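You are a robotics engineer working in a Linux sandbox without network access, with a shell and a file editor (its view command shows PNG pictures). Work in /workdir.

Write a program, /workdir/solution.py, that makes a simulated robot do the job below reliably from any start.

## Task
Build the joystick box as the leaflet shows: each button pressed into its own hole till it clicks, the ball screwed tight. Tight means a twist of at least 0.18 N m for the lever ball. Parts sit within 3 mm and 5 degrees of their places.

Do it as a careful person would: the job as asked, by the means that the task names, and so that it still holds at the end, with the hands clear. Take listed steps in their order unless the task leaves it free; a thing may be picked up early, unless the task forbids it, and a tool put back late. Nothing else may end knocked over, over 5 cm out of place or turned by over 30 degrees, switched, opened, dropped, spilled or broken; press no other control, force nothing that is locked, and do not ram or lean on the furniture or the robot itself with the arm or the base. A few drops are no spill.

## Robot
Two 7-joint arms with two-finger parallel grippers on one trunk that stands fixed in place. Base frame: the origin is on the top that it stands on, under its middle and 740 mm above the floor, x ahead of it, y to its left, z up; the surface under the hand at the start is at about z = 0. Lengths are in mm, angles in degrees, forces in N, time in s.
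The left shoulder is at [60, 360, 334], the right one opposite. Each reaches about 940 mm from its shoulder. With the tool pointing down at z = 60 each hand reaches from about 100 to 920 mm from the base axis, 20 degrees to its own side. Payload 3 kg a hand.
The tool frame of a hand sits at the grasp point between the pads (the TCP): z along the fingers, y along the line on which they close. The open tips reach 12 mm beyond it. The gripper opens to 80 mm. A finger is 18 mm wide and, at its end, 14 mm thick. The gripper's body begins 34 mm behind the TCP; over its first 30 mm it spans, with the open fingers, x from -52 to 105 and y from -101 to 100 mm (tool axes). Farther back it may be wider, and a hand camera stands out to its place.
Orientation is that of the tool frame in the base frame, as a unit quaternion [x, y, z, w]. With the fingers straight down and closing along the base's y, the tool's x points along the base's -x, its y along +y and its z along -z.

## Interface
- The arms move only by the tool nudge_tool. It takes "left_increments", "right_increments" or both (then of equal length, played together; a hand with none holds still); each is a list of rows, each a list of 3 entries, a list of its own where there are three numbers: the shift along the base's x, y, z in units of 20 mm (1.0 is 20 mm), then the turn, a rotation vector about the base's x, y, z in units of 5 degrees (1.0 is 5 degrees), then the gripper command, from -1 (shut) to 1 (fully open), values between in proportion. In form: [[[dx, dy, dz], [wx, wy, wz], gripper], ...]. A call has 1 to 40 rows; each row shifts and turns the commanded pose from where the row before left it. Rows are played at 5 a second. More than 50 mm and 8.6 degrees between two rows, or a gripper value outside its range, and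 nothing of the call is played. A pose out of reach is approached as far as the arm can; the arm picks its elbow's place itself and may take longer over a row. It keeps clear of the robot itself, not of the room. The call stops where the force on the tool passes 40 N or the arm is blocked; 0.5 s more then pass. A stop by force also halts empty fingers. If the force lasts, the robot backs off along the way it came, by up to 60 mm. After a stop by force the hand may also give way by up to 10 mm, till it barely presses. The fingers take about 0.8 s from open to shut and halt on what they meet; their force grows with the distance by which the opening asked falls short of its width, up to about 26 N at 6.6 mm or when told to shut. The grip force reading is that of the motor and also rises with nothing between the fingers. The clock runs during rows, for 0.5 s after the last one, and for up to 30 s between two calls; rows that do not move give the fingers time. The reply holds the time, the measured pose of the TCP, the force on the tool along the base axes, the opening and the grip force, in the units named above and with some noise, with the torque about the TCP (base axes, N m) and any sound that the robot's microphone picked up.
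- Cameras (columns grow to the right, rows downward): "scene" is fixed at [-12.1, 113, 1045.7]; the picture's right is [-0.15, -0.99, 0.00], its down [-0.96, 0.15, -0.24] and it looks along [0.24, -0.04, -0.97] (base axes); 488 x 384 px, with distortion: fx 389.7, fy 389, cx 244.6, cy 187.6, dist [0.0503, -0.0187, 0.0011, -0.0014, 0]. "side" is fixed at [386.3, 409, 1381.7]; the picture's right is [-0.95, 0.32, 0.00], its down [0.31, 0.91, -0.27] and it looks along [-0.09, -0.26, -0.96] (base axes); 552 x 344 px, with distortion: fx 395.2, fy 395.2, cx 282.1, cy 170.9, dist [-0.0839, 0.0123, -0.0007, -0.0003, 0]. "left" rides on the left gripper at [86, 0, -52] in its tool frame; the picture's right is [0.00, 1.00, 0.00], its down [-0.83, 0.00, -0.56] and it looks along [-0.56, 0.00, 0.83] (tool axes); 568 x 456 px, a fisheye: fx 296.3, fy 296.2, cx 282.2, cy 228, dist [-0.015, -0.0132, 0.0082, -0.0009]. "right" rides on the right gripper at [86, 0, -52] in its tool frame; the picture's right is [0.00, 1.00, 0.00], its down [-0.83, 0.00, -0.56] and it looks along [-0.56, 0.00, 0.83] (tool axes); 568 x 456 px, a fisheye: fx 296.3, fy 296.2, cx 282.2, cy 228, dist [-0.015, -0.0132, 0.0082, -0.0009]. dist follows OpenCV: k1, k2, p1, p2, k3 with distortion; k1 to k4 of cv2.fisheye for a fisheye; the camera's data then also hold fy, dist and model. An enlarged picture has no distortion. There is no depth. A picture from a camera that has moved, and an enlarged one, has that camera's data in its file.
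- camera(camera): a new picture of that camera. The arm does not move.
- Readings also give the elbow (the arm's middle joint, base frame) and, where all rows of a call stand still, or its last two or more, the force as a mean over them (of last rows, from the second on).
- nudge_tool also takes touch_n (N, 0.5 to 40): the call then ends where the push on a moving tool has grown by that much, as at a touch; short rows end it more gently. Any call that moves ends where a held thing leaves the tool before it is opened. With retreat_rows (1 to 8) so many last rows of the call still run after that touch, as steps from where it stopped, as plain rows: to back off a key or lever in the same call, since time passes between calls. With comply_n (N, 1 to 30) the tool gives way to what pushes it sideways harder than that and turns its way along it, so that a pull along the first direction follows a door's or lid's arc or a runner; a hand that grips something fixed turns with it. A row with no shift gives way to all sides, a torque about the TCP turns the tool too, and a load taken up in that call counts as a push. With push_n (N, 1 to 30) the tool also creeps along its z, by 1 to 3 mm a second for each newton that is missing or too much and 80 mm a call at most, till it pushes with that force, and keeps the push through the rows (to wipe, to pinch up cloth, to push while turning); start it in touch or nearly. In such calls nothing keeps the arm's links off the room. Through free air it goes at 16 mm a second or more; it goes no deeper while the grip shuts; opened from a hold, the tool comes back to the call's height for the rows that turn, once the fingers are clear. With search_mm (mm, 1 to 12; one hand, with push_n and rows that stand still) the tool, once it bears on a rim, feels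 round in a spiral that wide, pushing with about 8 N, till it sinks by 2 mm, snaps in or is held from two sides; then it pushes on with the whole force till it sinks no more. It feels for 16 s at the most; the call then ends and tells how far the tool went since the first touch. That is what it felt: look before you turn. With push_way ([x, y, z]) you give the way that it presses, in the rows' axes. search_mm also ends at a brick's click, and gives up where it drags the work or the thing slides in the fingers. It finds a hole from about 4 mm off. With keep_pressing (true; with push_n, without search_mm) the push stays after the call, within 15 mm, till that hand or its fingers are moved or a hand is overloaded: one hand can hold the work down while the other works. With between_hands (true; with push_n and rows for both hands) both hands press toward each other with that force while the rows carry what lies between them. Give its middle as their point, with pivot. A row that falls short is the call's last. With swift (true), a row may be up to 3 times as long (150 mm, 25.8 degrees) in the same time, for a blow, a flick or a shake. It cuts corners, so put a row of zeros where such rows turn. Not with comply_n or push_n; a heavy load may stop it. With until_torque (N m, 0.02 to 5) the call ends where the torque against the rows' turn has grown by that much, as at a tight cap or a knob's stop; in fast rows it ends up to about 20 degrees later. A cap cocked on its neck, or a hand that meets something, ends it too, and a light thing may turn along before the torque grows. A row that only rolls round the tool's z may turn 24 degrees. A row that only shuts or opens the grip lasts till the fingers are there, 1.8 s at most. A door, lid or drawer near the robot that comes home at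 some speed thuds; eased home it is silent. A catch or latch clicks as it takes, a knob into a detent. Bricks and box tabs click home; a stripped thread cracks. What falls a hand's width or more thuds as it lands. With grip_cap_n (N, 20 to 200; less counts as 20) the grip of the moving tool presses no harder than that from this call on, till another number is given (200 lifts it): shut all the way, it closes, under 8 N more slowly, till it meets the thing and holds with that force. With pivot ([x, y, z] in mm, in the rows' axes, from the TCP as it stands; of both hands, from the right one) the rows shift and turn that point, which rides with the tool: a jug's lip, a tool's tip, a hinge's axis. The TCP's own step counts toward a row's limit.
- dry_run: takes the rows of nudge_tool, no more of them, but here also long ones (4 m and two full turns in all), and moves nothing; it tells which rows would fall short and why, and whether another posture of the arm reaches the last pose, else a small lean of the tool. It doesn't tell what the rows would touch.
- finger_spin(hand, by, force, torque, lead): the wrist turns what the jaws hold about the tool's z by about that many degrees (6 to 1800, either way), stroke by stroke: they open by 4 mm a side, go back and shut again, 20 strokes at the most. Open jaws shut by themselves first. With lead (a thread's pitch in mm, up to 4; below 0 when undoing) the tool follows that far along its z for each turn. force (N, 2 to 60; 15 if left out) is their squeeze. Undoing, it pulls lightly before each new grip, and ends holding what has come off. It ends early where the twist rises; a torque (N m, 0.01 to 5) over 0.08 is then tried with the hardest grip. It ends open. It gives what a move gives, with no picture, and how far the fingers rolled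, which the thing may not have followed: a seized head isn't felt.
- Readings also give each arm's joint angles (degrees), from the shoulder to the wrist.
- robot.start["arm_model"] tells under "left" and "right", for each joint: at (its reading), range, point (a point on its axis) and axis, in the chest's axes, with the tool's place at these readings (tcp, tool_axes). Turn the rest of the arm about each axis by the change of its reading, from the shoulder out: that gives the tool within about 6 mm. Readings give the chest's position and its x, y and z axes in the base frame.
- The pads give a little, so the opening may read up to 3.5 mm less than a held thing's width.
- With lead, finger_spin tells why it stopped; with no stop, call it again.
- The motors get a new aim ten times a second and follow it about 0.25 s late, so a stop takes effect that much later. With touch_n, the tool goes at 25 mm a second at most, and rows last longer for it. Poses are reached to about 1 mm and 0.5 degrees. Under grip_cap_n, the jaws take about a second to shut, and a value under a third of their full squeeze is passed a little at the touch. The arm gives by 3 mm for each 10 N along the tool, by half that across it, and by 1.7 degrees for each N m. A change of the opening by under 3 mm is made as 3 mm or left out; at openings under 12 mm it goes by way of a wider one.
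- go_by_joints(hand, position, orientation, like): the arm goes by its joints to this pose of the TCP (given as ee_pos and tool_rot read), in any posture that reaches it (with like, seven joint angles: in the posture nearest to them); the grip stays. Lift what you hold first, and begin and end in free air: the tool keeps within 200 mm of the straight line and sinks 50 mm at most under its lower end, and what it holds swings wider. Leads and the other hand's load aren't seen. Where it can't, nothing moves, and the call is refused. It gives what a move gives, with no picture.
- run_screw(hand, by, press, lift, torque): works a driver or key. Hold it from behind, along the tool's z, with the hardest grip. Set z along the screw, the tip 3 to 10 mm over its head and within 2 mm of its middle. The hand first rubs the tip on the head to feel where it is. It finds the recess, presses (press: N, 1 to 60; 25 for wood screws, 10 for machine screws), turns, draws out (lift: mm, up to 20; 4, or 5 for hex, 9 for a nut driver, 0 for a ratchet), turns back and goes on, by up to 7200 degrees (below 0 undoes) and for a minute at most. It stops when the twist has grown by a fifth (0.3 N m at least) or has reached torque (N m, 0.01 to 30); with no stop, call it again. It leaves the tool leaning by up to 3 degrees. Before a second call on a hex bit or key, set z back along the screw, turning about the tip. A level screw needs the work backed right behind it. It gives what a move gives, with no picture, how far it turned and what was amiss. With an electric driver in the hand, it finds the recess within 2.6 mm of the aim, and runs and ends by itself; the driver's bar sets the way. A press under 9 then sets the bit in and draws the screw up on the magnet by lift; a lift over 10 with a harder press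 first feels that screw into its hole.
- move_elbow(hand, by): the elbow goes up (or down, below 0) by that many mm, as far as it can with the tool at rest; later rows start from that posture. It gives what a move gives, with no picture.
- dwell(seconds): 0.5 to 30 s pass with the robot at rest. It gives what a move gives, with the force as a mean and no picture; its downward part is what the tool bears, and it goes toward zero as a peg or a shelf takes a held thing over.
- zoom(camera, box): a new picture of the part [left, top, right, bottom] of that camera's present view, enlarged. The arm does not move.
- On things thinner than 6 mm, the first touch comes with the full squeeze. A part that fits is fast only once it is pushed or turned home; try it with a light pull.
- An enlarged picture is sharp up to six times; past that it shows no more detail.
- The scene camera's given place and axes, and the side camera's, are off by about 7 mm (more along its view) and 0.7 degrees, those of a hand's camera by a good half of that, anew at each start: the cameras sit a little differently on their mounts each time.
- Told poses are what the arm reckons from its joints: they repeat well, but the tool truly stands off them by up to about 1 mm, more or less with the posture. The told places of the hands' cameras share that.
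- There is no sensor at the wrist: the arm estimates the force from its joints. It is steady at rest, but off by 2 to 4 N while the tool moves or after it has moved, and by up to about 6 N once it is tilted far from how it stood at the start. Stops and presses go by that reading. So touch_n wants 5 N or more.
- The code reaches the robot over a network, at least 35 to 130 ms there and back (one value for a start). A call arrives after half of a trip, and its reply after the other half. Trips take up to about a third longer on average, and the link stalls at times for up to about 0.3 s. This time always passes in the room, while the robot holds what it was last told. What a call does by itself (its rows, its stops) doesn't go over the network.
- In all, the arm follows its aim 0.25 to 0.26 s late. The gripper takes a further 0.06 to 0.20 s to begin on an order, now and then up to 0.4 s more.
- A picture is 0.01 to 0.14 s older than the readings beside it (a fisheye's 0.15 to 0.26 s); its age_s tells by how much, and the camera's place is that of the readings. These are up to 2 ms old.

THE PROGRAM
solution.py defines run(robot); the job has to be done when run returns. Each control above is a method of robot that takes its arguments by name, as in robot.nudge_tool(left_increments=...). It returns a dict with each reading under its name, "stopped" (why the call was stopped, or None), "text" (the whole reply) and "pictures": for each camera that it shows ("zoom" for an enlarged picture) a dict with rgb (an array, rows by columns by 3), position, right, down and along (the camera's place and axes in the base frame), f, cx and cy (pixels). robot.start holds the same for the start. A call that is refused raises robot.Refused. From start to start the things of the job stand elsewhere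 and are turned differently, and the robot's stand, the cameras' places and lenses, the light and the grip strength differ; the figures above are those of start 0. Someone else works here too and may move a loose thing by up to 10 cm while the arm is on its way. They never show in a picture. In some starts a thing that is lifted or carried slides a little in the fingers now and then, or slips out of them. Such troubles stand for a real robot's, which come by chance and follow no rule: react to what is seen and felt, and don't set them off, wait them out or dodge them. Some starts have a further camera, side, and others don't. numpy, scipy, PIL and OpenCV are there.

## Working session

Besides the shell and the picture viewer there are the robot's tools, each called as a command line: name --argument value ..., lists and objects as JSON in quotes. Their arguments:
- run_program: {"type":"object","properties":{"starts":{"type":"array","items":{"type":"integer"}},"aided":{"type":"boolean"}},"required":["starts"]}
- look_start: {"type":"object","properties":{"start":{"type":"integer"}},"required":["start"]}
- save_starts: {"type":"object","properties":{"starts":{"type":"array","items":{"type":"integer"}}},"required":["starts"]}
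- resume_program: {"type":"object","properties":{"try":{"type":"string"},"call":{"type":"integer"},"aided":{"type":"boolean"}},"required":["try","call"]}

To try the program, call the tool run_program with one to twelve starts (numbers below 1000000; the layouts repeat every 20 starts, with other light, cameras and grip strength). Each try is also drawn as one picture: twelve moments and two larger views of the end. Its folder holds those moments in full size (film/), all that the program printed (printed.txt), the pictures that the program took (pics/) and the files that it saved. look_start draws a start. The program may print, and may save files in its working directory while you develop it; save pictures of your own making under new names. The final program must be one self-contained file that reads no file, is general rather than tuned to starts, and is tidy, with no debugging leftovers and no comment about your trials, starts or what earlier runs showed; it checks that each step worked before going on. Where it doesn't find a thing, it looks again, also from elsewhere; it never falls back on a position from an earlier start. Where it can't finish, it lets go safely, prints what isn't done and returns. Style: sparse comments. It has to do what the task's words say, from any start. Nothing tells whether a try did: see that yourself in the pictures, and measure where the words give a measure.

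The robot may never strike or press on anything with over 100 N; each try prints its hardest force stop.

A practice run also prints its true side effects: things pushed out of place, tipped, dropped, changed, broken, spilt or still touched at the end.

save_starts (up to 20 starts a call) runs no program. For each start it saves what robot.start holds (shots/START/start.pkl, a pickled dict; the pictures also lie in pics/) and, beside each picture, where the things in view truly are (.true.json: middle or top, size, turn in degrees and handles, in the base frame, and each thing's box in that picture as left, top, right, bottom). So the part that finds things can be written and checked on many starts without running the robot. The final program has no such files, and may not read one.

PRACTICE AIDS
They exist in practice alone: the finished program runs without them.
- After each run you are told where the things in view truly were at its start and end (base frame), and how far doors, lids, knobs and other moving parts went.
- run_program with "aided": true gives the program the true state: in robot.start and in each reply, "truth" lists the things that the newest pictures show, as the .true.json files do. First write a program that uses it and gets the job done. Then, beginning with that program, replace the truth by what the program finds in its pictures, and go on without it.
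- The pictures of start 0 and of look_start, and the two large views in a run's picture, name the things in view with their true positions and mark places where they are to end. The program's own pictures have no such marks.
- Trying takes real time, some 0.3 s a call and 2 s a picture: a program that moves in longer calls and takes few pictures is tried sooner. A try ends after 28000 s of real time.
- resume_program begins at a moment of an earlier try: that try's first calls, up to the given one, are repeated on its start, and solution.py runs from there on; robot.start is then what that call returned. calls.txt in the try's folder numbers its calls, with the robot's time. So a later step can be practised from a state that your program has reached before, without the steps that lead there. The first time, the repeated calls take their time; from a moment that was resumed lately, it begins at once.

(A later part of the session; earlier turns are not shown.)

```bash
cd /workdir && tail -n +151 my/alltruth.txt | sed 's/\.0//g; s/ arcade button//' | grep -v "dust washer\|peg rest" | sed -E 's/\[(34|28|35|14|420|280|800), [0-9]+, [0-9]+\] //'
```

```text
   small teal [483, -298, 24] 127 0 [9, 39] 
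--- 10
   grey project board [325, 85, 5] -90 0 [0, 9] 
   joystick box leaflet [592, 48, 133] -90 0 [0, 265] 
   joystick case [335, 85, 55] -90 0 [9, 100] 
   large blue [446, -155, 24] 47 0 [9, 39] 
   large green [130, -34, 15] -107 0 [0, 30] 
   large orange [446, -234, 24] -104 0 [9, 39] 
   large red [192, -285, 24] 98 0 [9, 39] 
   large white [151, -130, 16] 90 83 [-8, 41] 
   large yellow [339, -247, 24] 72 0 [9, 39] 
   lever ball [429, 351, 26] -103 0 [9, 42] 
   shaft sleeve [463, 203, 25] 71 0 [9, 41] 
   small purple [459, -90, 24] -123 0 [9, 39] 
   small teal [425, -287, 24] 37 0 [9, 39] 
--- 11
   grey project board [375, 135, 5] -90 0 [0, 9] 
   joystick box leaflet [650, 135, 133] -90 0 [0, 265] 
   joystick case [385, 135, 55] -90 0 [9, 100] 
   large blue [403, -287, 16] -1 83 [-8, 41] 
   large green [241, 110, 24] 155 0 [9, 39] 
   large orange [466, -224, 24] -128 0 [9, 39] 
   large red [210, -162, 19] -20 22 [-3, 41] 
   large white [294, -140, 24] -121 0 [9, 39] 
   large yellow [383, -74, 24] 44 0 [9, 39] 
   lever ball [384, 408, 26] -30 0 [9, 42] 
   shaft sleeve [515, 357, 25] 125 0 [9, 41] 
   small purple [519, -82, 24] 90 0 [9, 39] 
   small teal [471, -138, 24] -142 0 [9, 39] 
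--- 12
   joystick box leaflet [651, 13, 133] -89 0 [0, 265] 
   joystick case [385, 85, 55] -90 0 [9, 100] 
   large blue [442, -241, 24] 7 0 [9, 39] 
   large green [208, 93, 15] 97 0 [0, 30] 
   large orange [338, -153, 24] -139 0 [9, 39] 
   large red [209, -295, 19] 107 21 [-3, 41] 
   large white [165, -204, 15] 96 0 [0, 30] 
   large yellow [273, -341, 15] -79 0 [0, 30] 
   lever ball [421, 378, 26] 45 0 [9, 42] 
   shaft sleeve [512, 154, 25] -122 0 [9, 41] 
   small purple [502, 104, 24] 90 0 [9, 39] 
   small teal [341, -338, 15] -121 0 [0, 30] 
--- 13
   grey project board [375, -15, 5] -90 0 [0, 9] 
   joystick box leaflet [649, 61, 133] -91 0 [0, 265] 
   joystick case [385, -15, 55] -90 0 [9, 100] 
   large blue [381, -345, 24] -86 0 [9, 39] 
   large green [252, -172, 24] -67 0 [9, 39] 
   large orange [510, -269, 24] 153 0 [9, 39] 
   large red [199, -288, 16] -94 83 [-8, 41] 
   large white [295, -364, 24] -103 0 [9, 39] 
   large yellow [350, -435, 16] -38 83 [-5, 37] 
   lever ball [354, 373, 26] 90 0 [9, 42] 
   shaft sleeve [510, 174, 25] -12 0 [9, 41] 
   small purple [506, -117, 24] -30 0 [9, 39] 
   small teal [409, -238, 24] 103 0 [9, 39] 
--- 14
   grey project board [325, 85, 5] -90 0 [0, 9] 
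   joystick box leaflet [589, 99, 133] -90 0 [0, 265] 
   joystick case [335, 85, 55] -90 0 [9, 100] 
   large blue [278, -209, 24] 14 0 [9, 39] 
   large green [185, 72, 24] -92 0 [9, 39] 
   large orange [345, -257, 24] 22 0 [9, 39] 
   large red [148, -269, 16] -53 83 [-5, 37] 
   large white [67, -170, 15] 139 0 [0, 30] 
   large yellow [446, -216, 24] 131 0 [9, 39] 
   lever ball [290, 436, 26] 65 0 [9, 42] 
   shaft sleeve [464, 206, 25] 114 0 [9, 41] 
   small purple [437, -143, 24] 167 0 [9, 39] 
   small teal [242, -353, 13] 42 83 [-5, 31] 
--- 15
   grey project board [375, 85, 5] -90 0 [0, 9] 
   joystick box leaflet [650, 85, 133] -90 0 [0, 265] 
   joystick case [385, 85, 55] -90 0 [9, 100] 
   large blue [400, -255, 24] 159 0 [9, 39] 
   large green [190, -89, 15] -117 0 [0, 30] 
   large orange [293, -330, 19] 73 22 [-3, 41] 
   large red [233, -240, 24] -39 0 [9, 39] 
   large white [141, -188, 15] -3 0 [0, 30] 
   large yellow [507, -251, 24] -35 0 [9, 39] 
   lever ball [274, 458, 26] 116 0 [9, 42] 
   shaft sleeve [541, 241, 13] -80 65 [-2, 28] 
   small purple [428, -106, 24] -97 0 [9, 39] 
   small teal [461, -176, 24] 110 0 [9, 39] 
--- 16
   grey project board [375, 135, 5] -90 0 [0, 9] 
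   joystick box leaflet [646, 139, 133] -90 0 [0, 265] 
   joystick case [385, 135, 55] -90 0 [9, 100] 
   large blue [389, -247, 24] 29 0 [9, 39] 
   large green [234, 8, 24] -76 0 [9, 39] 
   large orange [194, -250, 16] 166 83 [-3, 36] 
   large red [196, -208, 16] 93 83 [-6, 39] 
   large white [281, -168, 24] -9 0 [9, 39] 
   large yellow [468, -208, 24] -120 0 [9, 39] 
   lever ball [493, 367, 26] -7 0 [9, 42] 
   shaft sleeve [510, 241, 25] -38 0 [9, 41] 
   small purple [456, -54, 24] -107 0 [9, 39] 
   small teal [403, -95, 24] 14 0 [9, 39] 
--- 17
   joystick box leaflet [602, 51, 133] -89 0 [0, 265] 
   joystick case [335, 35, 55] -90 0 [9, 100] 
   large blue [411, -296, 24] -50 0 [9, 39] 
   large green [154, 14, 16] 108 82 [-9, 42] 
   large orange [264, -155, 24] 36 0 [9, 39] 
   large red [110, -211, 15] 70 0 [0, 30] 
   large white [258, -300, 24] -36 0 [9, 39] 
   large yellow [384, -218, 24] 104 0 [9, 39] 
   lever ball [353, 370, 26] -131 0 [9, 42] 
   shaft sleeve [470, 207, 25] 86 0 [9, 41] 
   small purple [461, -180, 24] 38 0 [9, 39] 
   small teal [473, -247, 24] -64 0 [9, 39] 
--- 18
   grey project board [375, 135, 5] -90 0 [0, 9] 
   joystick box leaflet [653, 118, 133] -90 0 [0, 265] 
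   joystick case [385, 135, 55] -90 0 [9, 100] 
   large blue [519, -154, 24] -102 0 [9, 39] 
   large green [116, 60, 15] 12 0 [0, 30] 
   large orange [379, -198, 24] 7 0 [9, 39] 
   large red [276, -169, 24] 33 0 [9, 39] 
   large white [139, -238, 15] -27 0 [0, 30] 
   large yellow [218, -289, 15] 135 0 [0, 30] 
   lever ball [456, 426, 26] -146 0 [9, 42] 
   shaft sleeve [490, 352, 25] 161 0 [9, 41] 
   small purple [412, -71, 24] -31 0 [9, 39] 
   small teal [337, -107, 24] 119 0 [9, 39] 
--- 19
   grey project board [375, 85, 5] -90 0 [0, 9] 
   joystick box leaflet [645, 73, 133] -91 0 [0, 265] 
   joystick case [385, 85, 55] -90 0 [9, 100] 
   large blue [442, -302, 24] -128 0 [9, 39] 
   large green [252, -80, 24] 90 0 [9, 39] 
   large orange [500, -183, 24] -88 0 [9, 39] 
   large red [107, -192, 15] -111 0 [0, 30] 
   large white [291, -265, 24] -141 0 [9, 39] 
   large yellow [336, -125, 24] -179 0 [9, 39] 
   lever ball [269, 445, 26] -97 0 [9, 42] 
   shaft sleeve [421, 279, 25] -79 0 [9, 41] 
   small purple [435, -125, 24] 90 0 [9, 39] 
   small teal [400, -207, 24] 45 0 [9, 39] 
```

look_start --start 5

```text
clock: 0.0
left_ee_pos: [529.9, 264.5, 306.5]
left_tool_rot: [0.001, 1.0, 0.0, 0.0]
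left_force: [0.0, 0.0, 0.0]
left_torque: [0.0, 0.0, 0.0]
left_grip_width: 80.1
left_grasp_force: 0.1
left_joint angles: [5.2, -10.0, 6.1, 133.8, 1.2, 56.0, 10.5]
left_elbow: [85.1, 349.0, 658.9]
right_ee_pos: [621.0, -273.4, 340.2]
right_tool_rot: [-0.001, 1.0, 0.0, 0.0]
right_force: [0.0, 0.0, 0.0]
right_torque: [0.0, 0.0, 0.0]
right_grip_width: 80.1
right_grasp_force: 0.2
right_joint angles: [5.4, 3.0, 3.4, 113.6, -0.2, 63.4, 8.8]
right_elbow: [157.8, -345.9, 644.8]
chest position: [-0.0, 0.0, 333.8]
chest axes: [[1.0, 0.0004, 0.0], [-0.0004, 1.0, 0.0], [0.0, 0.0, 1.0]]
pictures: runs/002_start5/pics/000_scene.png, runs/002_start5/pics/000_right.png, runs/002_start5/pics/000_left.png, runs/002_start5/pics/000_side.png
```

View /workdir/runs/002_start5/pics/000_scene.png

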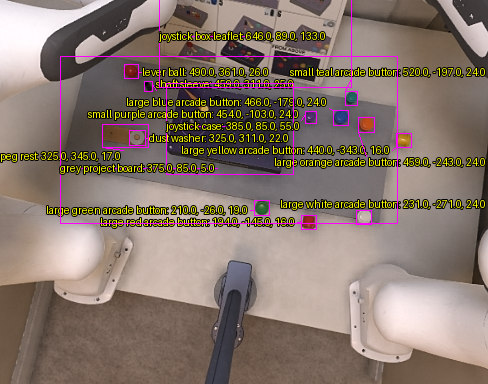

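```bash
cd /workdir && python3 -c "
import pickle,numpy as np
from PIL import Image
W=Image.new('RGB',(4*568,3*456))
for k,i in enumerate([1,2,4,6,9,13]):
    s=pickle.load(open(f'shots/{i}/start.pkl','rb'))
    for j,c in enumerate(['left','right']):
        im=Image.fromarray(s['pictures'][c]['rgb']).rotate(180); print(im.size, s['pictures'][c]['f'], s['pictures'][c].get('model'))
        W.paste(im,(((k%2)*2+j)*568,(k//2)*456))
W.save('my/hands.png')
for i in range(20):
    s=pickle.load(open(f'shots/{i}/start.pkl','rb'))
    for c in ['left','right']:
      p=s['pictures'][c]
      print(i,c,p['rgb'].shape,p['f'],p['model'],p['dist'],np.round(np.array(p['position'])-s[c+'_ee_pos'],1),np.round(p['along'],2))
"
```

```text
(568, 456) 296.3 fisheye
(568, 456) 296.3 fisheye
(568, 456) 296.3 fisheye
(568, 456) 296.3 fisheye
(568, 456) 296.3 fisheye
(568, 456) 296.3 fisheye
(568, 456) 296.3 fisheye
(568, 456) 296.3 fisheye
(568, 456) 296.3 fisheye
(568, 456) 296.3 fisheye
(568, 456) 296.3 fisheye
(568, 456) 296.3 fisheye
0 left (456, 568, 3) 296.3 fisheye [-0.015  -0.0132  0.0082 -0.0009] [-85.5  -1.   51.4] [ 0.56  0.   -0.83]
0 right (456, 568, 3) 296.3 fisheye [-0.015  -0.0132  0.0082 -0.0009] [-86.    0.2  52.4] [ 0.56  0.   -0.83]
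1 left (456, 568, 3) 296.3 fisheye [-0.015  -0.0132  0.0082 -0.0009] [-87.3   1.1  51.7] [ 0.56  0.   -0.83]
1 right (456, 568, 3) 296.3 fisheye [-0.015  -0.0132  0.0082 -0.0009] [-86.7  -0.2  52.3] [ 0.56  0.   -0.83]
2 left (456, 568, 3) 296.3 fisheye [-0.015  -0.0132  0.0082 -0.0009] [-87.2  -0.9  51.4] [ 0.56 -0.   -0.83]
2 right (456, 568, 3) 296.3 fisheye [-0.015  -0.0132  0.0082 -0.0009] [-86.4   0.   52.2] [ 0.56 -0.   -0.83]
3 left (456, 568, 3) 296.3 fisheye [-0.015  -0.0132  0.0082 -0.0009] [-87.6   0.4  51.4] [ 0.56 -0.   -0.83]
3 right (456, 568, 3) 296.3 fisheye [-0.015  -0.0132  0.0082 -0.0009] [-86.8  -0.1  52.4] [ 0.56 -0.   -0.83]
4 left (456, 568, 3) 296.3 fisheye [-0.015  -0.0132  0.0082 -0.0009] [-86.    1.7  51.4] [ 0.56 -0.   -0.83]
4 right (456, 568, 3) 296.3 fisheye [-0.015  -0.0132  0.0082 -0.0009] [-86.5   0.5  52.5] [ 0.56 -0.   -0.83]
5 left (456, 568, 3) 296.3 fisheye [-0.015  -0.0132  0.0082 -0.0009] [-86.6  -1.4  51.6] [ 0.56  0.   -0.83]
5 right (456, 568, 3) 296.3 fisheye [-0.015  -0.0132  0.0082 -0.0009] [-86.3  -0.7  52.2] [ 0.56  0.   -0.83]
6 left (456, 568, 3) 296.3 fisheye [-0.015  -0.0132  0.0082 -0.0009] [-88.1  -0.7  51.5] [ 0.56 -0.   -0.83]
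6 right (456, 568, 3) 296.3 fisheye [-0.015  -0.0132  0.0082 -0.0009] [-86.5  -0.5  52.1] [ 0.56 -0.   -0.83]
7 left (456, 568, 3) 296.3 fisheye [-0.015  -0.0132  0.0082 -0.0009] [-87.8  -0.4  51.5] [ 0.56 -0.   -0.83]
7 right (456, 568, 3) 296.3 fisheye [-0.015  -0.0132  0.0082 -0.0009] [-86.5  -0.3  52.2] [ 0.56 -0.   -0.83]
8 left (456, 568, 3) 296.3 fisheye [-0.015  -0.0132  0.0082 -0.0009] [-86.7   1.   51.8] [ 0.56  0.   -0.83]
8 right (456, 568, 3) 296.3 fisheye [-0.015  -0.0132  0.0082 -0.0009] [-86.7   0.   52.2] [ 0.56  0.   -0.83]
9 left (456, 568, 3) 296.3 fisheye [-0.015  -0.0132  0.0082 -0.0009] [-84.9   0.8  51.4] [ 0.56  0.   -0.83]
9 right (456, 568, 3) 296.3 fisheye [-0.015  -0.0132  0.0082 -0.0009] [-86.5   0.6  52.2] [ 0.56  0.   -0.83]
10 left (456, 568, 3) 296.3 fisheye [-0.015  -0.0132  0.0082 -0.0009] [-87.4  -0.8  51.8] [ 0.56 -0.   -0.83]
10 right (456, 568, 3) 296.3 fisheye [-0.015  -0.0132  0.0082 -0.0009] [-86.3   0.   52. ] [ 0.56 -0.   -0.83]
11 left (456, 568, 3) 296.3 fisheye [-0.015  -0.0132  0.0082 -0.0009] [-85.   -0.8  51.7] [ 0.56  0.   -0.83]
11 right (456, 568, 3) 296.3 fisheye [-0.015  -0.0132  0.0082 -0.0009] [-85.9   0.4  52.3] [ 0.56  0.   -0.83]
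12 left (456, 568, 3) 296.3 fisheye [-0.015  -0.0132  0.0082 -0.0009] [-86.   -0.9  51.9] [ 0.56 -0.   -0.83]
12 right (456, 568, 3) 296.3 fisheye [-0.015  -0.0132  0.0082 -0.0009] [-86.2   0.1  52.1] [ 0.56  0.   -0.83]
13 left (456, 568, 3) 296.3 fisheye [-0.015  -0.0132  0.0082 -0.0009] [-87.1  -0.8  51.5] [ 0.56  0.   -0.83]
13 right (456, 568, 3) 296.3 fisheye [-0.015  -0.0132  0.0082 -0.0009] [-86.2  -0.2  52.5] [ 0.56  0.   -0.83]
14 left (456, 568, 3) 296.3 fisheye [-0.015  -0.0132  0.0082 -0.0009] [-88.    0.3  51.4] [ 0.56  0.   -0.83]
14 right (456, 568, 3) 296.3 fisheye [-0.015  -0.0132  0.0082 -0.0009] [-86.7  -0.4  52.5] [ 0.56  0.   -0.83]
15 left (456, 568, 3) 296.3 fisheye [-0.015  -0.0132  0.0082 -0.0009] [-87.2   0.7  51.6] [ 0.56  0.   -0.83]
15 right (456, 568, 3) 296.3 fisheye [-0.015  -0.0132  0.0082 -0.0009] [-86.6  -0.2  52.3] [ 0.56  0.   -0.83]
16 left (456, 568, 3) 296.3 fisheye [-0.015  -0.0132  0.0082 -0.0009] [-85.9   1.6  51.6] [ 0.56  0.   -0.83]
16 right (456, 568, 3) 296.3 fisheye [-0.015  -0.0132  0.0082 -0.0009] [-86.5   0.4  52.3] [ 0.56  0.   -0.83]
17 left (456, 568, 3) 296.3 fisheye [-0.015  -0.0132  0.0082 -0.0009] [-86.2  -1.2  51.7] [ 0.56  0.   -0.83]
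17 right (456, 568, 3) 296.3 fisheye [-0.015  -0.0132  0.0082 -0.0009] [-86.   -0.1  52.4] [ 0.56  0.   -0.83]
18 left (456, 568, 3) 296.3 fisheye [-0.015  -0.0132  0.0082 -0.0009] [-87.1  -1.1  51.8] [ 0.56 -0.   -0.83]
18 right (456, 568, 3) 296.3 fisheye [-0.015  -0.0132  0.0082 -0.0009] [-86.4   0.   52.3] [ 0.56 -0.   -0.83]
19 left (456, 568, 3) 296.3 fisheye [-0.015  -0.0132  0.0082 -0.0009] [-88.2  -0.3  51.4] [ 0.56  0.   -0.83]
19 right (456, 568, 3) 296.3 fisheye [-0.015  -0.0132  0.0082 -0.0009] [-86.3  -0.5  52.5] [ 0.56  0.   -0.83]
```

View /workdir/my/hands.png

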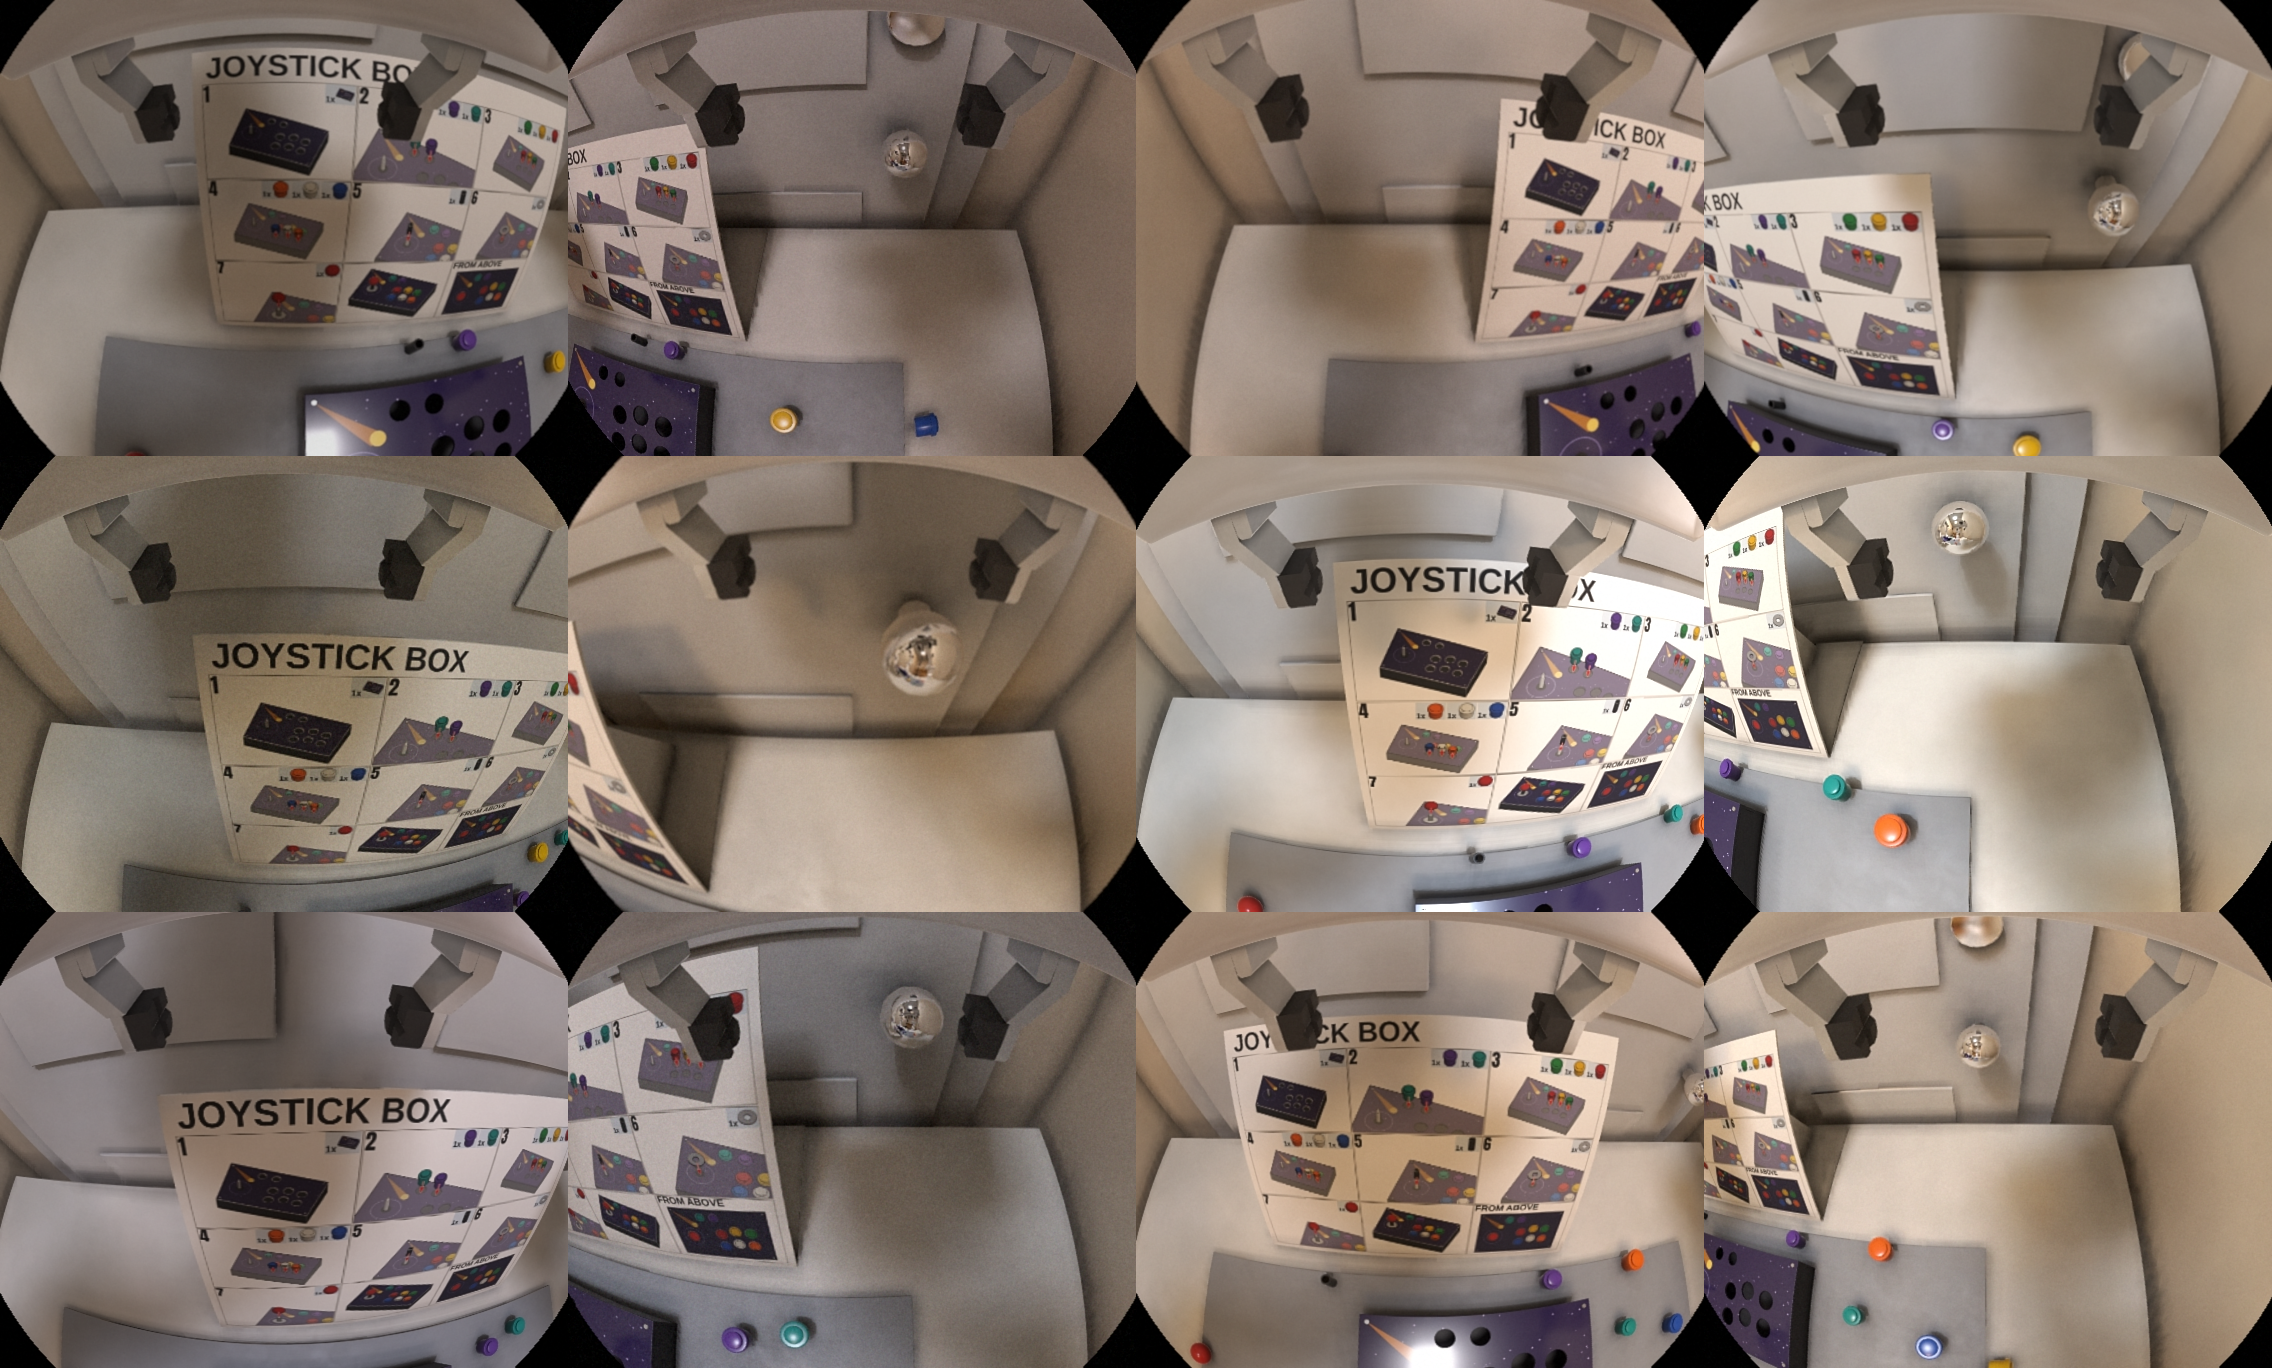

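```bash
cd /workdir && cat > my/base.py <<'E'
import numpy as np, cv2, pickle
from scipy.spatial.transform import Rotation as Rot
DOWN = Rot.from_quat([0,1,0,0])
def ori(yaw=0, pitch=0):
    return Rot.from_euler('z',yaw,degrees=True)*Rot.from_euler('y',pitch,degrees=True)*DOWN
class A:
    def __init__(s,robot):
        s.r=robot; s.st=robot.start; s.g={'left':1,'right':1}; s.n=0
    def pose(s,h): return np.array(s.st[h+'_ee_pos'],float), Rot.from_quat(s.st[h+'_tool_rot'])
    def go(s,h,p=None,R=None,g=None,step=40,hold=0,**kw):
        p0,R0=s.pose(h)
        p=p0 if p is None else np.array(p,float); R=R0 if R is None else R
        if g is not None: s.g[h]=g
        d=p-p0; w=(R*R0.inv()).as_rotvec(degrees=True)
        n=int(max(1,np.ceil(np.linalg.norm(d)/step),np.ceil(np.linalg.norm(w)/8)))
        rows=[[list(d/n/20),list(w/n/5),s.g[h]]]*n+[[[0,0,0],[0,0,0],s.g[h]]]*hold
        while rows:
            s.st=s.r.nudge_tool(**{h+'_increments':rows[:40]},**kw); rows=rows[40:]
            if s.st['stopped']: print('STOP',s.st['stopped']); break
        q,Q=s.pose(h)
        print(h,'at',q,'err',np.round(q-p,1),round(np.degrees((Q*R.inv()).magnitude()),1),'F',s.st[h+'_force'],'w',s.st[h+'_grip_width'],'t',s.st['clock'], 'pics',list(s.st.get('pictures',{})))
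        return s.st
    def save(s,rep,name):
        pickle.dump(rep,open(name+'.pkl','wb'))
E
cat my/base.py > solution.py; cat >> solution.py <<'E'
def run(robot):
    a=A(robot)
    print(robot.start['truth'])
    r=a.go('right',[500,-250,330],ori(0))
    print(r['text'])
    a.go('left',[500,135,300],ori(0,-15))
    r=robot.camera(camera='left'); print(r['text']); a.save(r,'l0')
    for k,b in enumerate([[100,30,480,350],[100,30,290,190],[290,30,480,190],[100,190,290,350],[290,190,480,350],[200,100,380,250]]):
        r=robot.zoom(camera='left',box=b); a.save(r,f'lz{k}')
    print(r['text'])
    a.go('left',[400,135,200],ori(0,30))
    r=robot.camera(camera='left');a.save(r,'l1')
    r=robot.zoom(camera='left',box=[100,30,480,350]); a.save(r,'l1z')
    a.go('left',[330,135,130],ori(0,0))
    r=robot.camera(camera='left');a.save(r,'l2')
    a.go('left',[330,400,130],ori(0,0))
    a.go('left',[330,400,70],ori(0,0))
    r=robot.camera(camera='left');a.save(r,'l3')
    r=robot.zoom(camera='left',box=[100,100,480,400]); a.save(r,'l3z')
    a.go('right',[330,-250,130],ori(0,0))
    a.go('right',[317,-281,60],ori(0,0))
    r=robot.camera(camera='right');a.save(r,'r3')
    r=robot.zoom(camera='right',box=[184,150,384,350]); a.save(r,'r3z')
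    a.go('right',[430,-226,60],ori(0,0))
    r=robot.camera(camera='right');a.save(r,'r4')
    r=robot.zoom(camera='right',box=[184,150,384,350]); a.save(r,'r4z')
E
```

```text
(no output)
```

run_program --starts '[0]' --aided true

```text
start 0: the program ran to its end; ended at 17 s after 25 calls; force stops 0; side effects: none; picture: runs/003_start0/film.png
truly, at the start (base frame, mm): shaft sleeve middle [448.0, 341.0, 25.0], turned 175.0 degrees; dust washer middle [325.0, 361.0, 22.0], turned 90.0 degrees; large red arcade button middle [227.0, -95.0, 24.0], turned -146.0 degrees; large yellow arcade button middle [409.0, -63.0, 24.0], turned -78.0 degrees; large green arcade button middle [262.0, -32.0, 24.0], turned 108.0 degrees; large blue arcade button middle [430.0, -226.0, 24.0], turned -93.0 degrees; large white arcade button middle [113.0, -128.0, 15.0], turned 81.0 degrees; large orange arcade button middle [487.0, -134.0, 24.0], turned -144.0 degrees; small teal arcade button middle [317.0, -281.0, 13.0], turned 169.0 degrees; small purple arcade button middle [524.0, -57.0, 24.0], turned -83.0 degrees; lever ball middle [348.0, 472.0, 26.0], turned 154.0 degrees; joystick box leaflet middle [650.0, 135.0, 133.0], turned -90.0 degrees; joystick case middle [385.0, 135.0, 55.0], turned -90.0 degrees; peg rest middle [325.0, 395.0, 17.0], turned -90.0 degrees; grey project board middle [375.0, 135.0, 5.0], turned -90.0 degrees
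truly, at the end (base frame, mm): shaft sleeve middle [448.0, 341.0, 25.0], turned 175.0 degrees; dust washer middle [325.0, 361.0, 22.0], turned 90.0 degrees; large red arcade button middle [227.0, -95.0, 24.0], turned -146.0 degrees; large yellow arcade button middle [409.0, -63.0, 24.0], turned -78.0 degrees; large green arcade button middle [262.0, -32.0, 24.0], turned 108.0 degrees; large blue arcade button middle [430.0, -226.0, 24.0], turned -93.0 degrees; large white arcade button middle [113.0, -128.0, 15.0], turned 81.0 degrees; large orange arcade button middle [487.0, -134.0, 24.0], turned -144.0 degrees; small teal arcade button middle [317.0, -281.0, 13.0], turned 169.0 degrees; small purple arcade button middle [524.0, -57.0, 24.0], turned -83.0 degrees; lever ball middle [348.0, 472.0, 26.0], turned 154.0 degrees; peg rest middle [325.0, 395.0, 17.0], turned -90.0 degrees; joystick case middle [385.0, 135.0, 55.0], turned -90.0 degrees; grey project board middle [375.0, 135.0, 5.0], turned -90.0 degrees; joystick box leaflet middle [650.0, 135.0, 133.0], turned -90.0 degrees
'small purple arcade button', 'centre': [524.0, -57.0, 24.0], 'size': [28.0, 28.0, 30.0], 'yaw': -83.0, 'tilt': 0, 'foot_top_z': [9.0, 39.0]}, {'name': 'lever ball', 'centre': [348.0, 472.0, 26.0], 'size': [35.0, 35.0, 33.0], 'yaw': 154.0, 'tilt': 0, 'foot_top_z': [9.0, 42.0]}, {'name': 'joystick box leaflet', 'centre': [650.0, 135.0, 133.0], 'size': [420.0, 193.0, 265.0], 'yaw': -90.0, 'tilt': 0, 'foot_top_z': [0.0, 265.0]}, {'name': 'joystick case', 'centre': [385.0, 135.0, 55.0], 'size': [280.0, 170.0, 91.0], 'yaw': -90.0, 'tilt': 0, 'foot_top_z': [9.0, 100.0]}, {'name': 'peg rest', 'centre': [325.0, 395.0, 17.0], 'size': [110.0, 40.0, 16.0], 'yaw': -90.0, 'tilt': 0, 'foot_top_z':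 [9.0, 25.0]}, {'name': 'grey project board', 'centre': [375.0, 135.0, 5.0], 'size': [800.0, 300.0, 9.0], 'yaw': -90.0, 'tilt': 0, 'foot_top_z': [0.0, 9.0]}]
right at [ 499.3 -250.2  330.2] err [-0.7 -0.2  0.2] 0.3 F [0.7, -0.8, 0.0] w 80.0 t 1.8 pics []
clock: 1.8
left_ee_pos: [479.7, 288.8, 288.6]
left_tool_rot: [-0.001, 1.0, 0.0, 0.0]
left_force: [-0.5, -0.2, 0.4]
left_torque: [0.05, -0.05, -0.02]
left_grip_width: 80.0
left_grasp_force: 0.1
left_joint angles: [6.1, -18.0, 3.4, 144.9, 1.3, 53.1, 8.7]
left_elbow: [40.1, 357.0, 660.1]
right_ee_pos: [499.3, -250.2, 330.2]
right_tool_rot: [0.0, 1.0, 0.002, 0.001]
right_force: [0.7, -0.8, 0.0]
right_torque: [0.09, 0.31, 0.12]
right_grip_width: 80.0
right_grasp_force: 0.1
right_joint angles: [15.1, -16.2, -1.0, 136.6, -0.1, 59.4, 14.1]
right_elbow: [51.8, -363.9, 660.8]
right joints allow a turn about the tool's z of: [110.0, -230.0]
chest position: [-0.1, 0.2, 334.0]
chest axes: [[1.0, -0.0001, 0.0], [0.0001, 1.0, 0.0], [0.0, 0.0, 1.0]]
left at [499.7 134.  299.8] err [-0.3 -1.  -0.2] 0.3 F [1.0, 1.2, 0.8] w 80.0 t 3.1 pics []
taken
2.84 times; it has an f, cx and cy of its own
left at [400.5 136.2 200.8] err [0.5 1.2 0.8] 0.3 F [-0.9, 1.5, 0.2] w 80.0 t 5.6 pics []
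left at [330.5 134.4 129.6] err [ 0.5 -0.6 -0.4] 0.2 F [-0.1, 1.9, 1.9] w 80.0 t 7.1 pics []
left at [328.9 400.1 130.3] err [-1.1  0.1  0.3] 0.2 F [0.3, -0.6, 1.0] w 80.0 t 9.7 pics []
left at [330.7 400.5  69.6] err [ 0.7  0.5 -0.4] 0.3 F [0.0, 0.3, 0.1] w 80.0 t 10.8 pics []
right at [ 330.5 -250.3  130.6] err [ 0.5 -0.3  0.6] 0.1 F [-0.3, -0.7, 1.1] w 80.0 t 13.6 pics []
right at [ 316.9 -280.5   59.7] err [-0.1  0.5 -0.3] 0.3 F [0.2, -0.1, 1.1] w 80.0 t 15.5 pics []
right at [ 429.9 -226.4   59.9] err [-0.1 -0.4 -0.1] 0.2 F [-0.5, -1.9, 1.0] w 80.0 t 17.3 pics []
```

```bash
cd /workdir && ls -R runs/003_start0 | head -100; cat runs/003_start0/calls.txt | cut -c1-200; python3 -c "
import pickle,numpy as np
from PIL import Image
d='runs/003_start0/'
import glob
for f in sorted(glob.glob(d+'*.pkl')):
    r=pickle.load(open(f,'rb')); print(f,list(r.keys())[:8],{k:({a:(b.shape if a=='rgb' else b) for a,b in p.items()}) for k,p in r['pictures'].items()} if 'l3' in f else '')
"
```

```text
runs/003_start0:
calls.txt
film
film.png
l0.pkl
l1.pkl
l1z.pkl
l2.pkl
l3.pkl
l3z.pkl
lz0.pkl
lz1.pkl
lz2.pkl
lz3.pkl
lz4.pkl
lz5.pkl
pics
printed.txt
r3.pkl
r3z.pkl
r4.pkl
r4z.pkl
solution.py

runs/003_start0/film:
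00_0s.png
01_0s.png
02_6s.png
03_6s.png
04_6s.png
05_11s.png
06_11s.png
07_16s.png
08_16s.png
09_16s.png
10_17s.png
11_17s.png

runs/003_start0/pics:
000_left.json
000_left.png
000_right.json
000_right.png
000_scene.json
000_scene.png
000_side.json
000_side.png
003_left.json
003_left.png
004_zoom.json
004_zoom.png
005_zoom.json
005_zoom.png
006_zoom.json
006_zoom.png
007_zoom.json
007_zoom.png
008_zoom.json
008_zoom.png
009_zoom.json
009_zoom.png
012_left.json
012_left.png
013_zoom.json
013_zoom.png
015_left.json
015_left.png
019_left.json
019_left.png
020_zoom.json
020_zoom.png
023_right.json
023_right.png
024_zoom.json
024_zoom.png
027_right.json
027_right.png
028_zoom.json
028_zoom.png
1 1.8 s nudge_tool
2 3.1 s nudge_tool
3 3.2 s camera
4 3.4 s zoom
5 3.5 s zoom
6 3.5 s zoom
7 3.6 s zoom
8 3.7 s zoom
9 3.8 s zoom
10 5.6 s nudge_tool
11 5.7 s camera
12 5.7 s zoom
13 7.1 s nudge_tool
14 7.2 s camera
15 9.7 s nudge_tool
16 10.8 s nudge_tool
17 10.8 s camera
18 10.9 s zoom
19 13.6 s nudge_tool
20 15.5 s nudge_tool
21 15.6 s camera
22 15.9 s zoom
23 17.3 s nudge_tool
24 17.4 s camera
25 17.5 s zoom
runs/003_start0/l0.pkl ['stopped', 'text', 'taken', 'truth', 'pictures'] 
runs/003_start0/l1.pkl ['stopped', 'text', 'taken', 'truth', 'pictures'] 
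runs/003_start0/l1z.pkl ['stopped', 'text', '1.00 times; it has an f, cx and cy of its own', 'truth', 'pictures'] 
runs/003_start0/l2.pkl ['stopped', 'text', 'taken', 'truth', 'pictures'] 
runs/003_start0/l3.pkl ['stopped', 'text', 'taken', 'truth', 'pictures'] {'left': {'position': array([245.2, 399. , 121.1]), 'right': array([-0.002 ,  1.    ,  0.0029]), 'down': array([0.8271, 0.    , 0.562 ]), 'along': array([ 0.562 ,  0.0036, -0.8271]), 'f': 296.3, 'cx': 282.2, 'cy': 228.0, 'fy': 296.2, 'dist': array([-0.015 , -0.0132,  0.0082, -0.0009]), 'model': 'fisheye', 'age_s': 0.241, 'rgb': (456, 568, 3)}}
runs/003_start0/l3z.pkl ['stopped', 'text', '1.07 times; it has an f, cx and cy of its own', 'truth', 'pictures'] {'zoom': {'position': array([245.3, 398.9, 121.1]), 'right': array([-0.0021,  1.    ,  0.0028]), 'down': array([8.270e-01, 1.000e-04, 5.622e-01]), 'along': array([ 0.5622,  0.0035, -0.827 ]), 'f': 316.7, 'cx': 266.7, 'cy': 242.5, 'age_s': 0.231, 'rgb': (568, 568, 3)}}
runs/003_start0/lz0.pkl ['stopped', 'text', '1.00 times; it has an f, cx and cy of its own', 'truth', 'pictures'] 
runs/003_start0/lz1.pkl ['stopped', 'text', '2.06 times; it has an f, cx and cy of its own', 'truth', 'pictures'] 
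runs/003_start0/lz2.pkl ['stopped', 'text', '1.94 times; it has an f, cx and cy of its own', 'truth', 'pictures'] 
runs/003_start0/lz3.pkl ['stopped', 'text', '2.40 times; it has an f, cx and cy of its own', 'truth', 'pictures'] 
runs/003_start0/lz4.pkl ['stopped', 'text', '2.28 times; it has an f, cx and cy of its own', 'truth', 'pictures'] 
runs/003_start0/lz5.pkl ['stopped', 'text', '2.84 times; it has an f, cx and cy of its own', 'truth', 'pictures'] 
runs/003_start0/r3.pkl ['stopped', 'text', 'taken', 'truth', 'pictures'] 
runs/003_start0/r3z.pkl ['stopped', 'text', '2.55 times; it has an f, cx and cy of its own', 'truth', 'pictures'] 
runs/003_start0/r4.pkl ['stopped', 'text', 'taken', 'truth', 'pictures'] 
runs/003_start0/r4z.pkl ['stopped', 'text', '2.55 times; it has an f, cx and cy of its own', 'truth', 'pictures'] 
```

```bash
cd /workdir && cat > my/mont.py <<'E'
import sys
from PIL import Image
def mont(files,out,cols=3,rot=0,size=568):
    ims=[(Image.open(f).convert('RGB') if isinstance(f,str) else Image.fromarray(f)) for f in files]
    ims=[i.rotate(rot) for i in ims]
    sc=[i.resize((size,int(i.height*size/i.width)),Image.LANCZOS) for i in ims]
    h=max(i.height for i in sc)
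    W=Image.new('RGB',(cols*size,h*((len(sc)+cols-1)//cols)))
    for k,i in enumerate(sc): W.paste(i,((k%cols)*size,(k//cols)*h))
    W.save(out)
if __name__=='__main__':
    mont(sys.argv[5:],sys.argv[1],int(sys.argv[2]),int(sys.argv[3]),int(sys.argv[4]))
E
P=runs/003_start0/pics; python3 my/mont.py my/m1.png 2 180 700 $P/008_zoom.png $P/007_zoom.png $P/006_zoom.png $P/005_zoom.png;  python3 my/mont.py my/m2.png 3 180 568 $P/012_left.png $P/015_left.png $P/019_left.png $P/020_zoom.png $P/024_zoom.png $P/028_zoom.png
```

```text
(no output)
```

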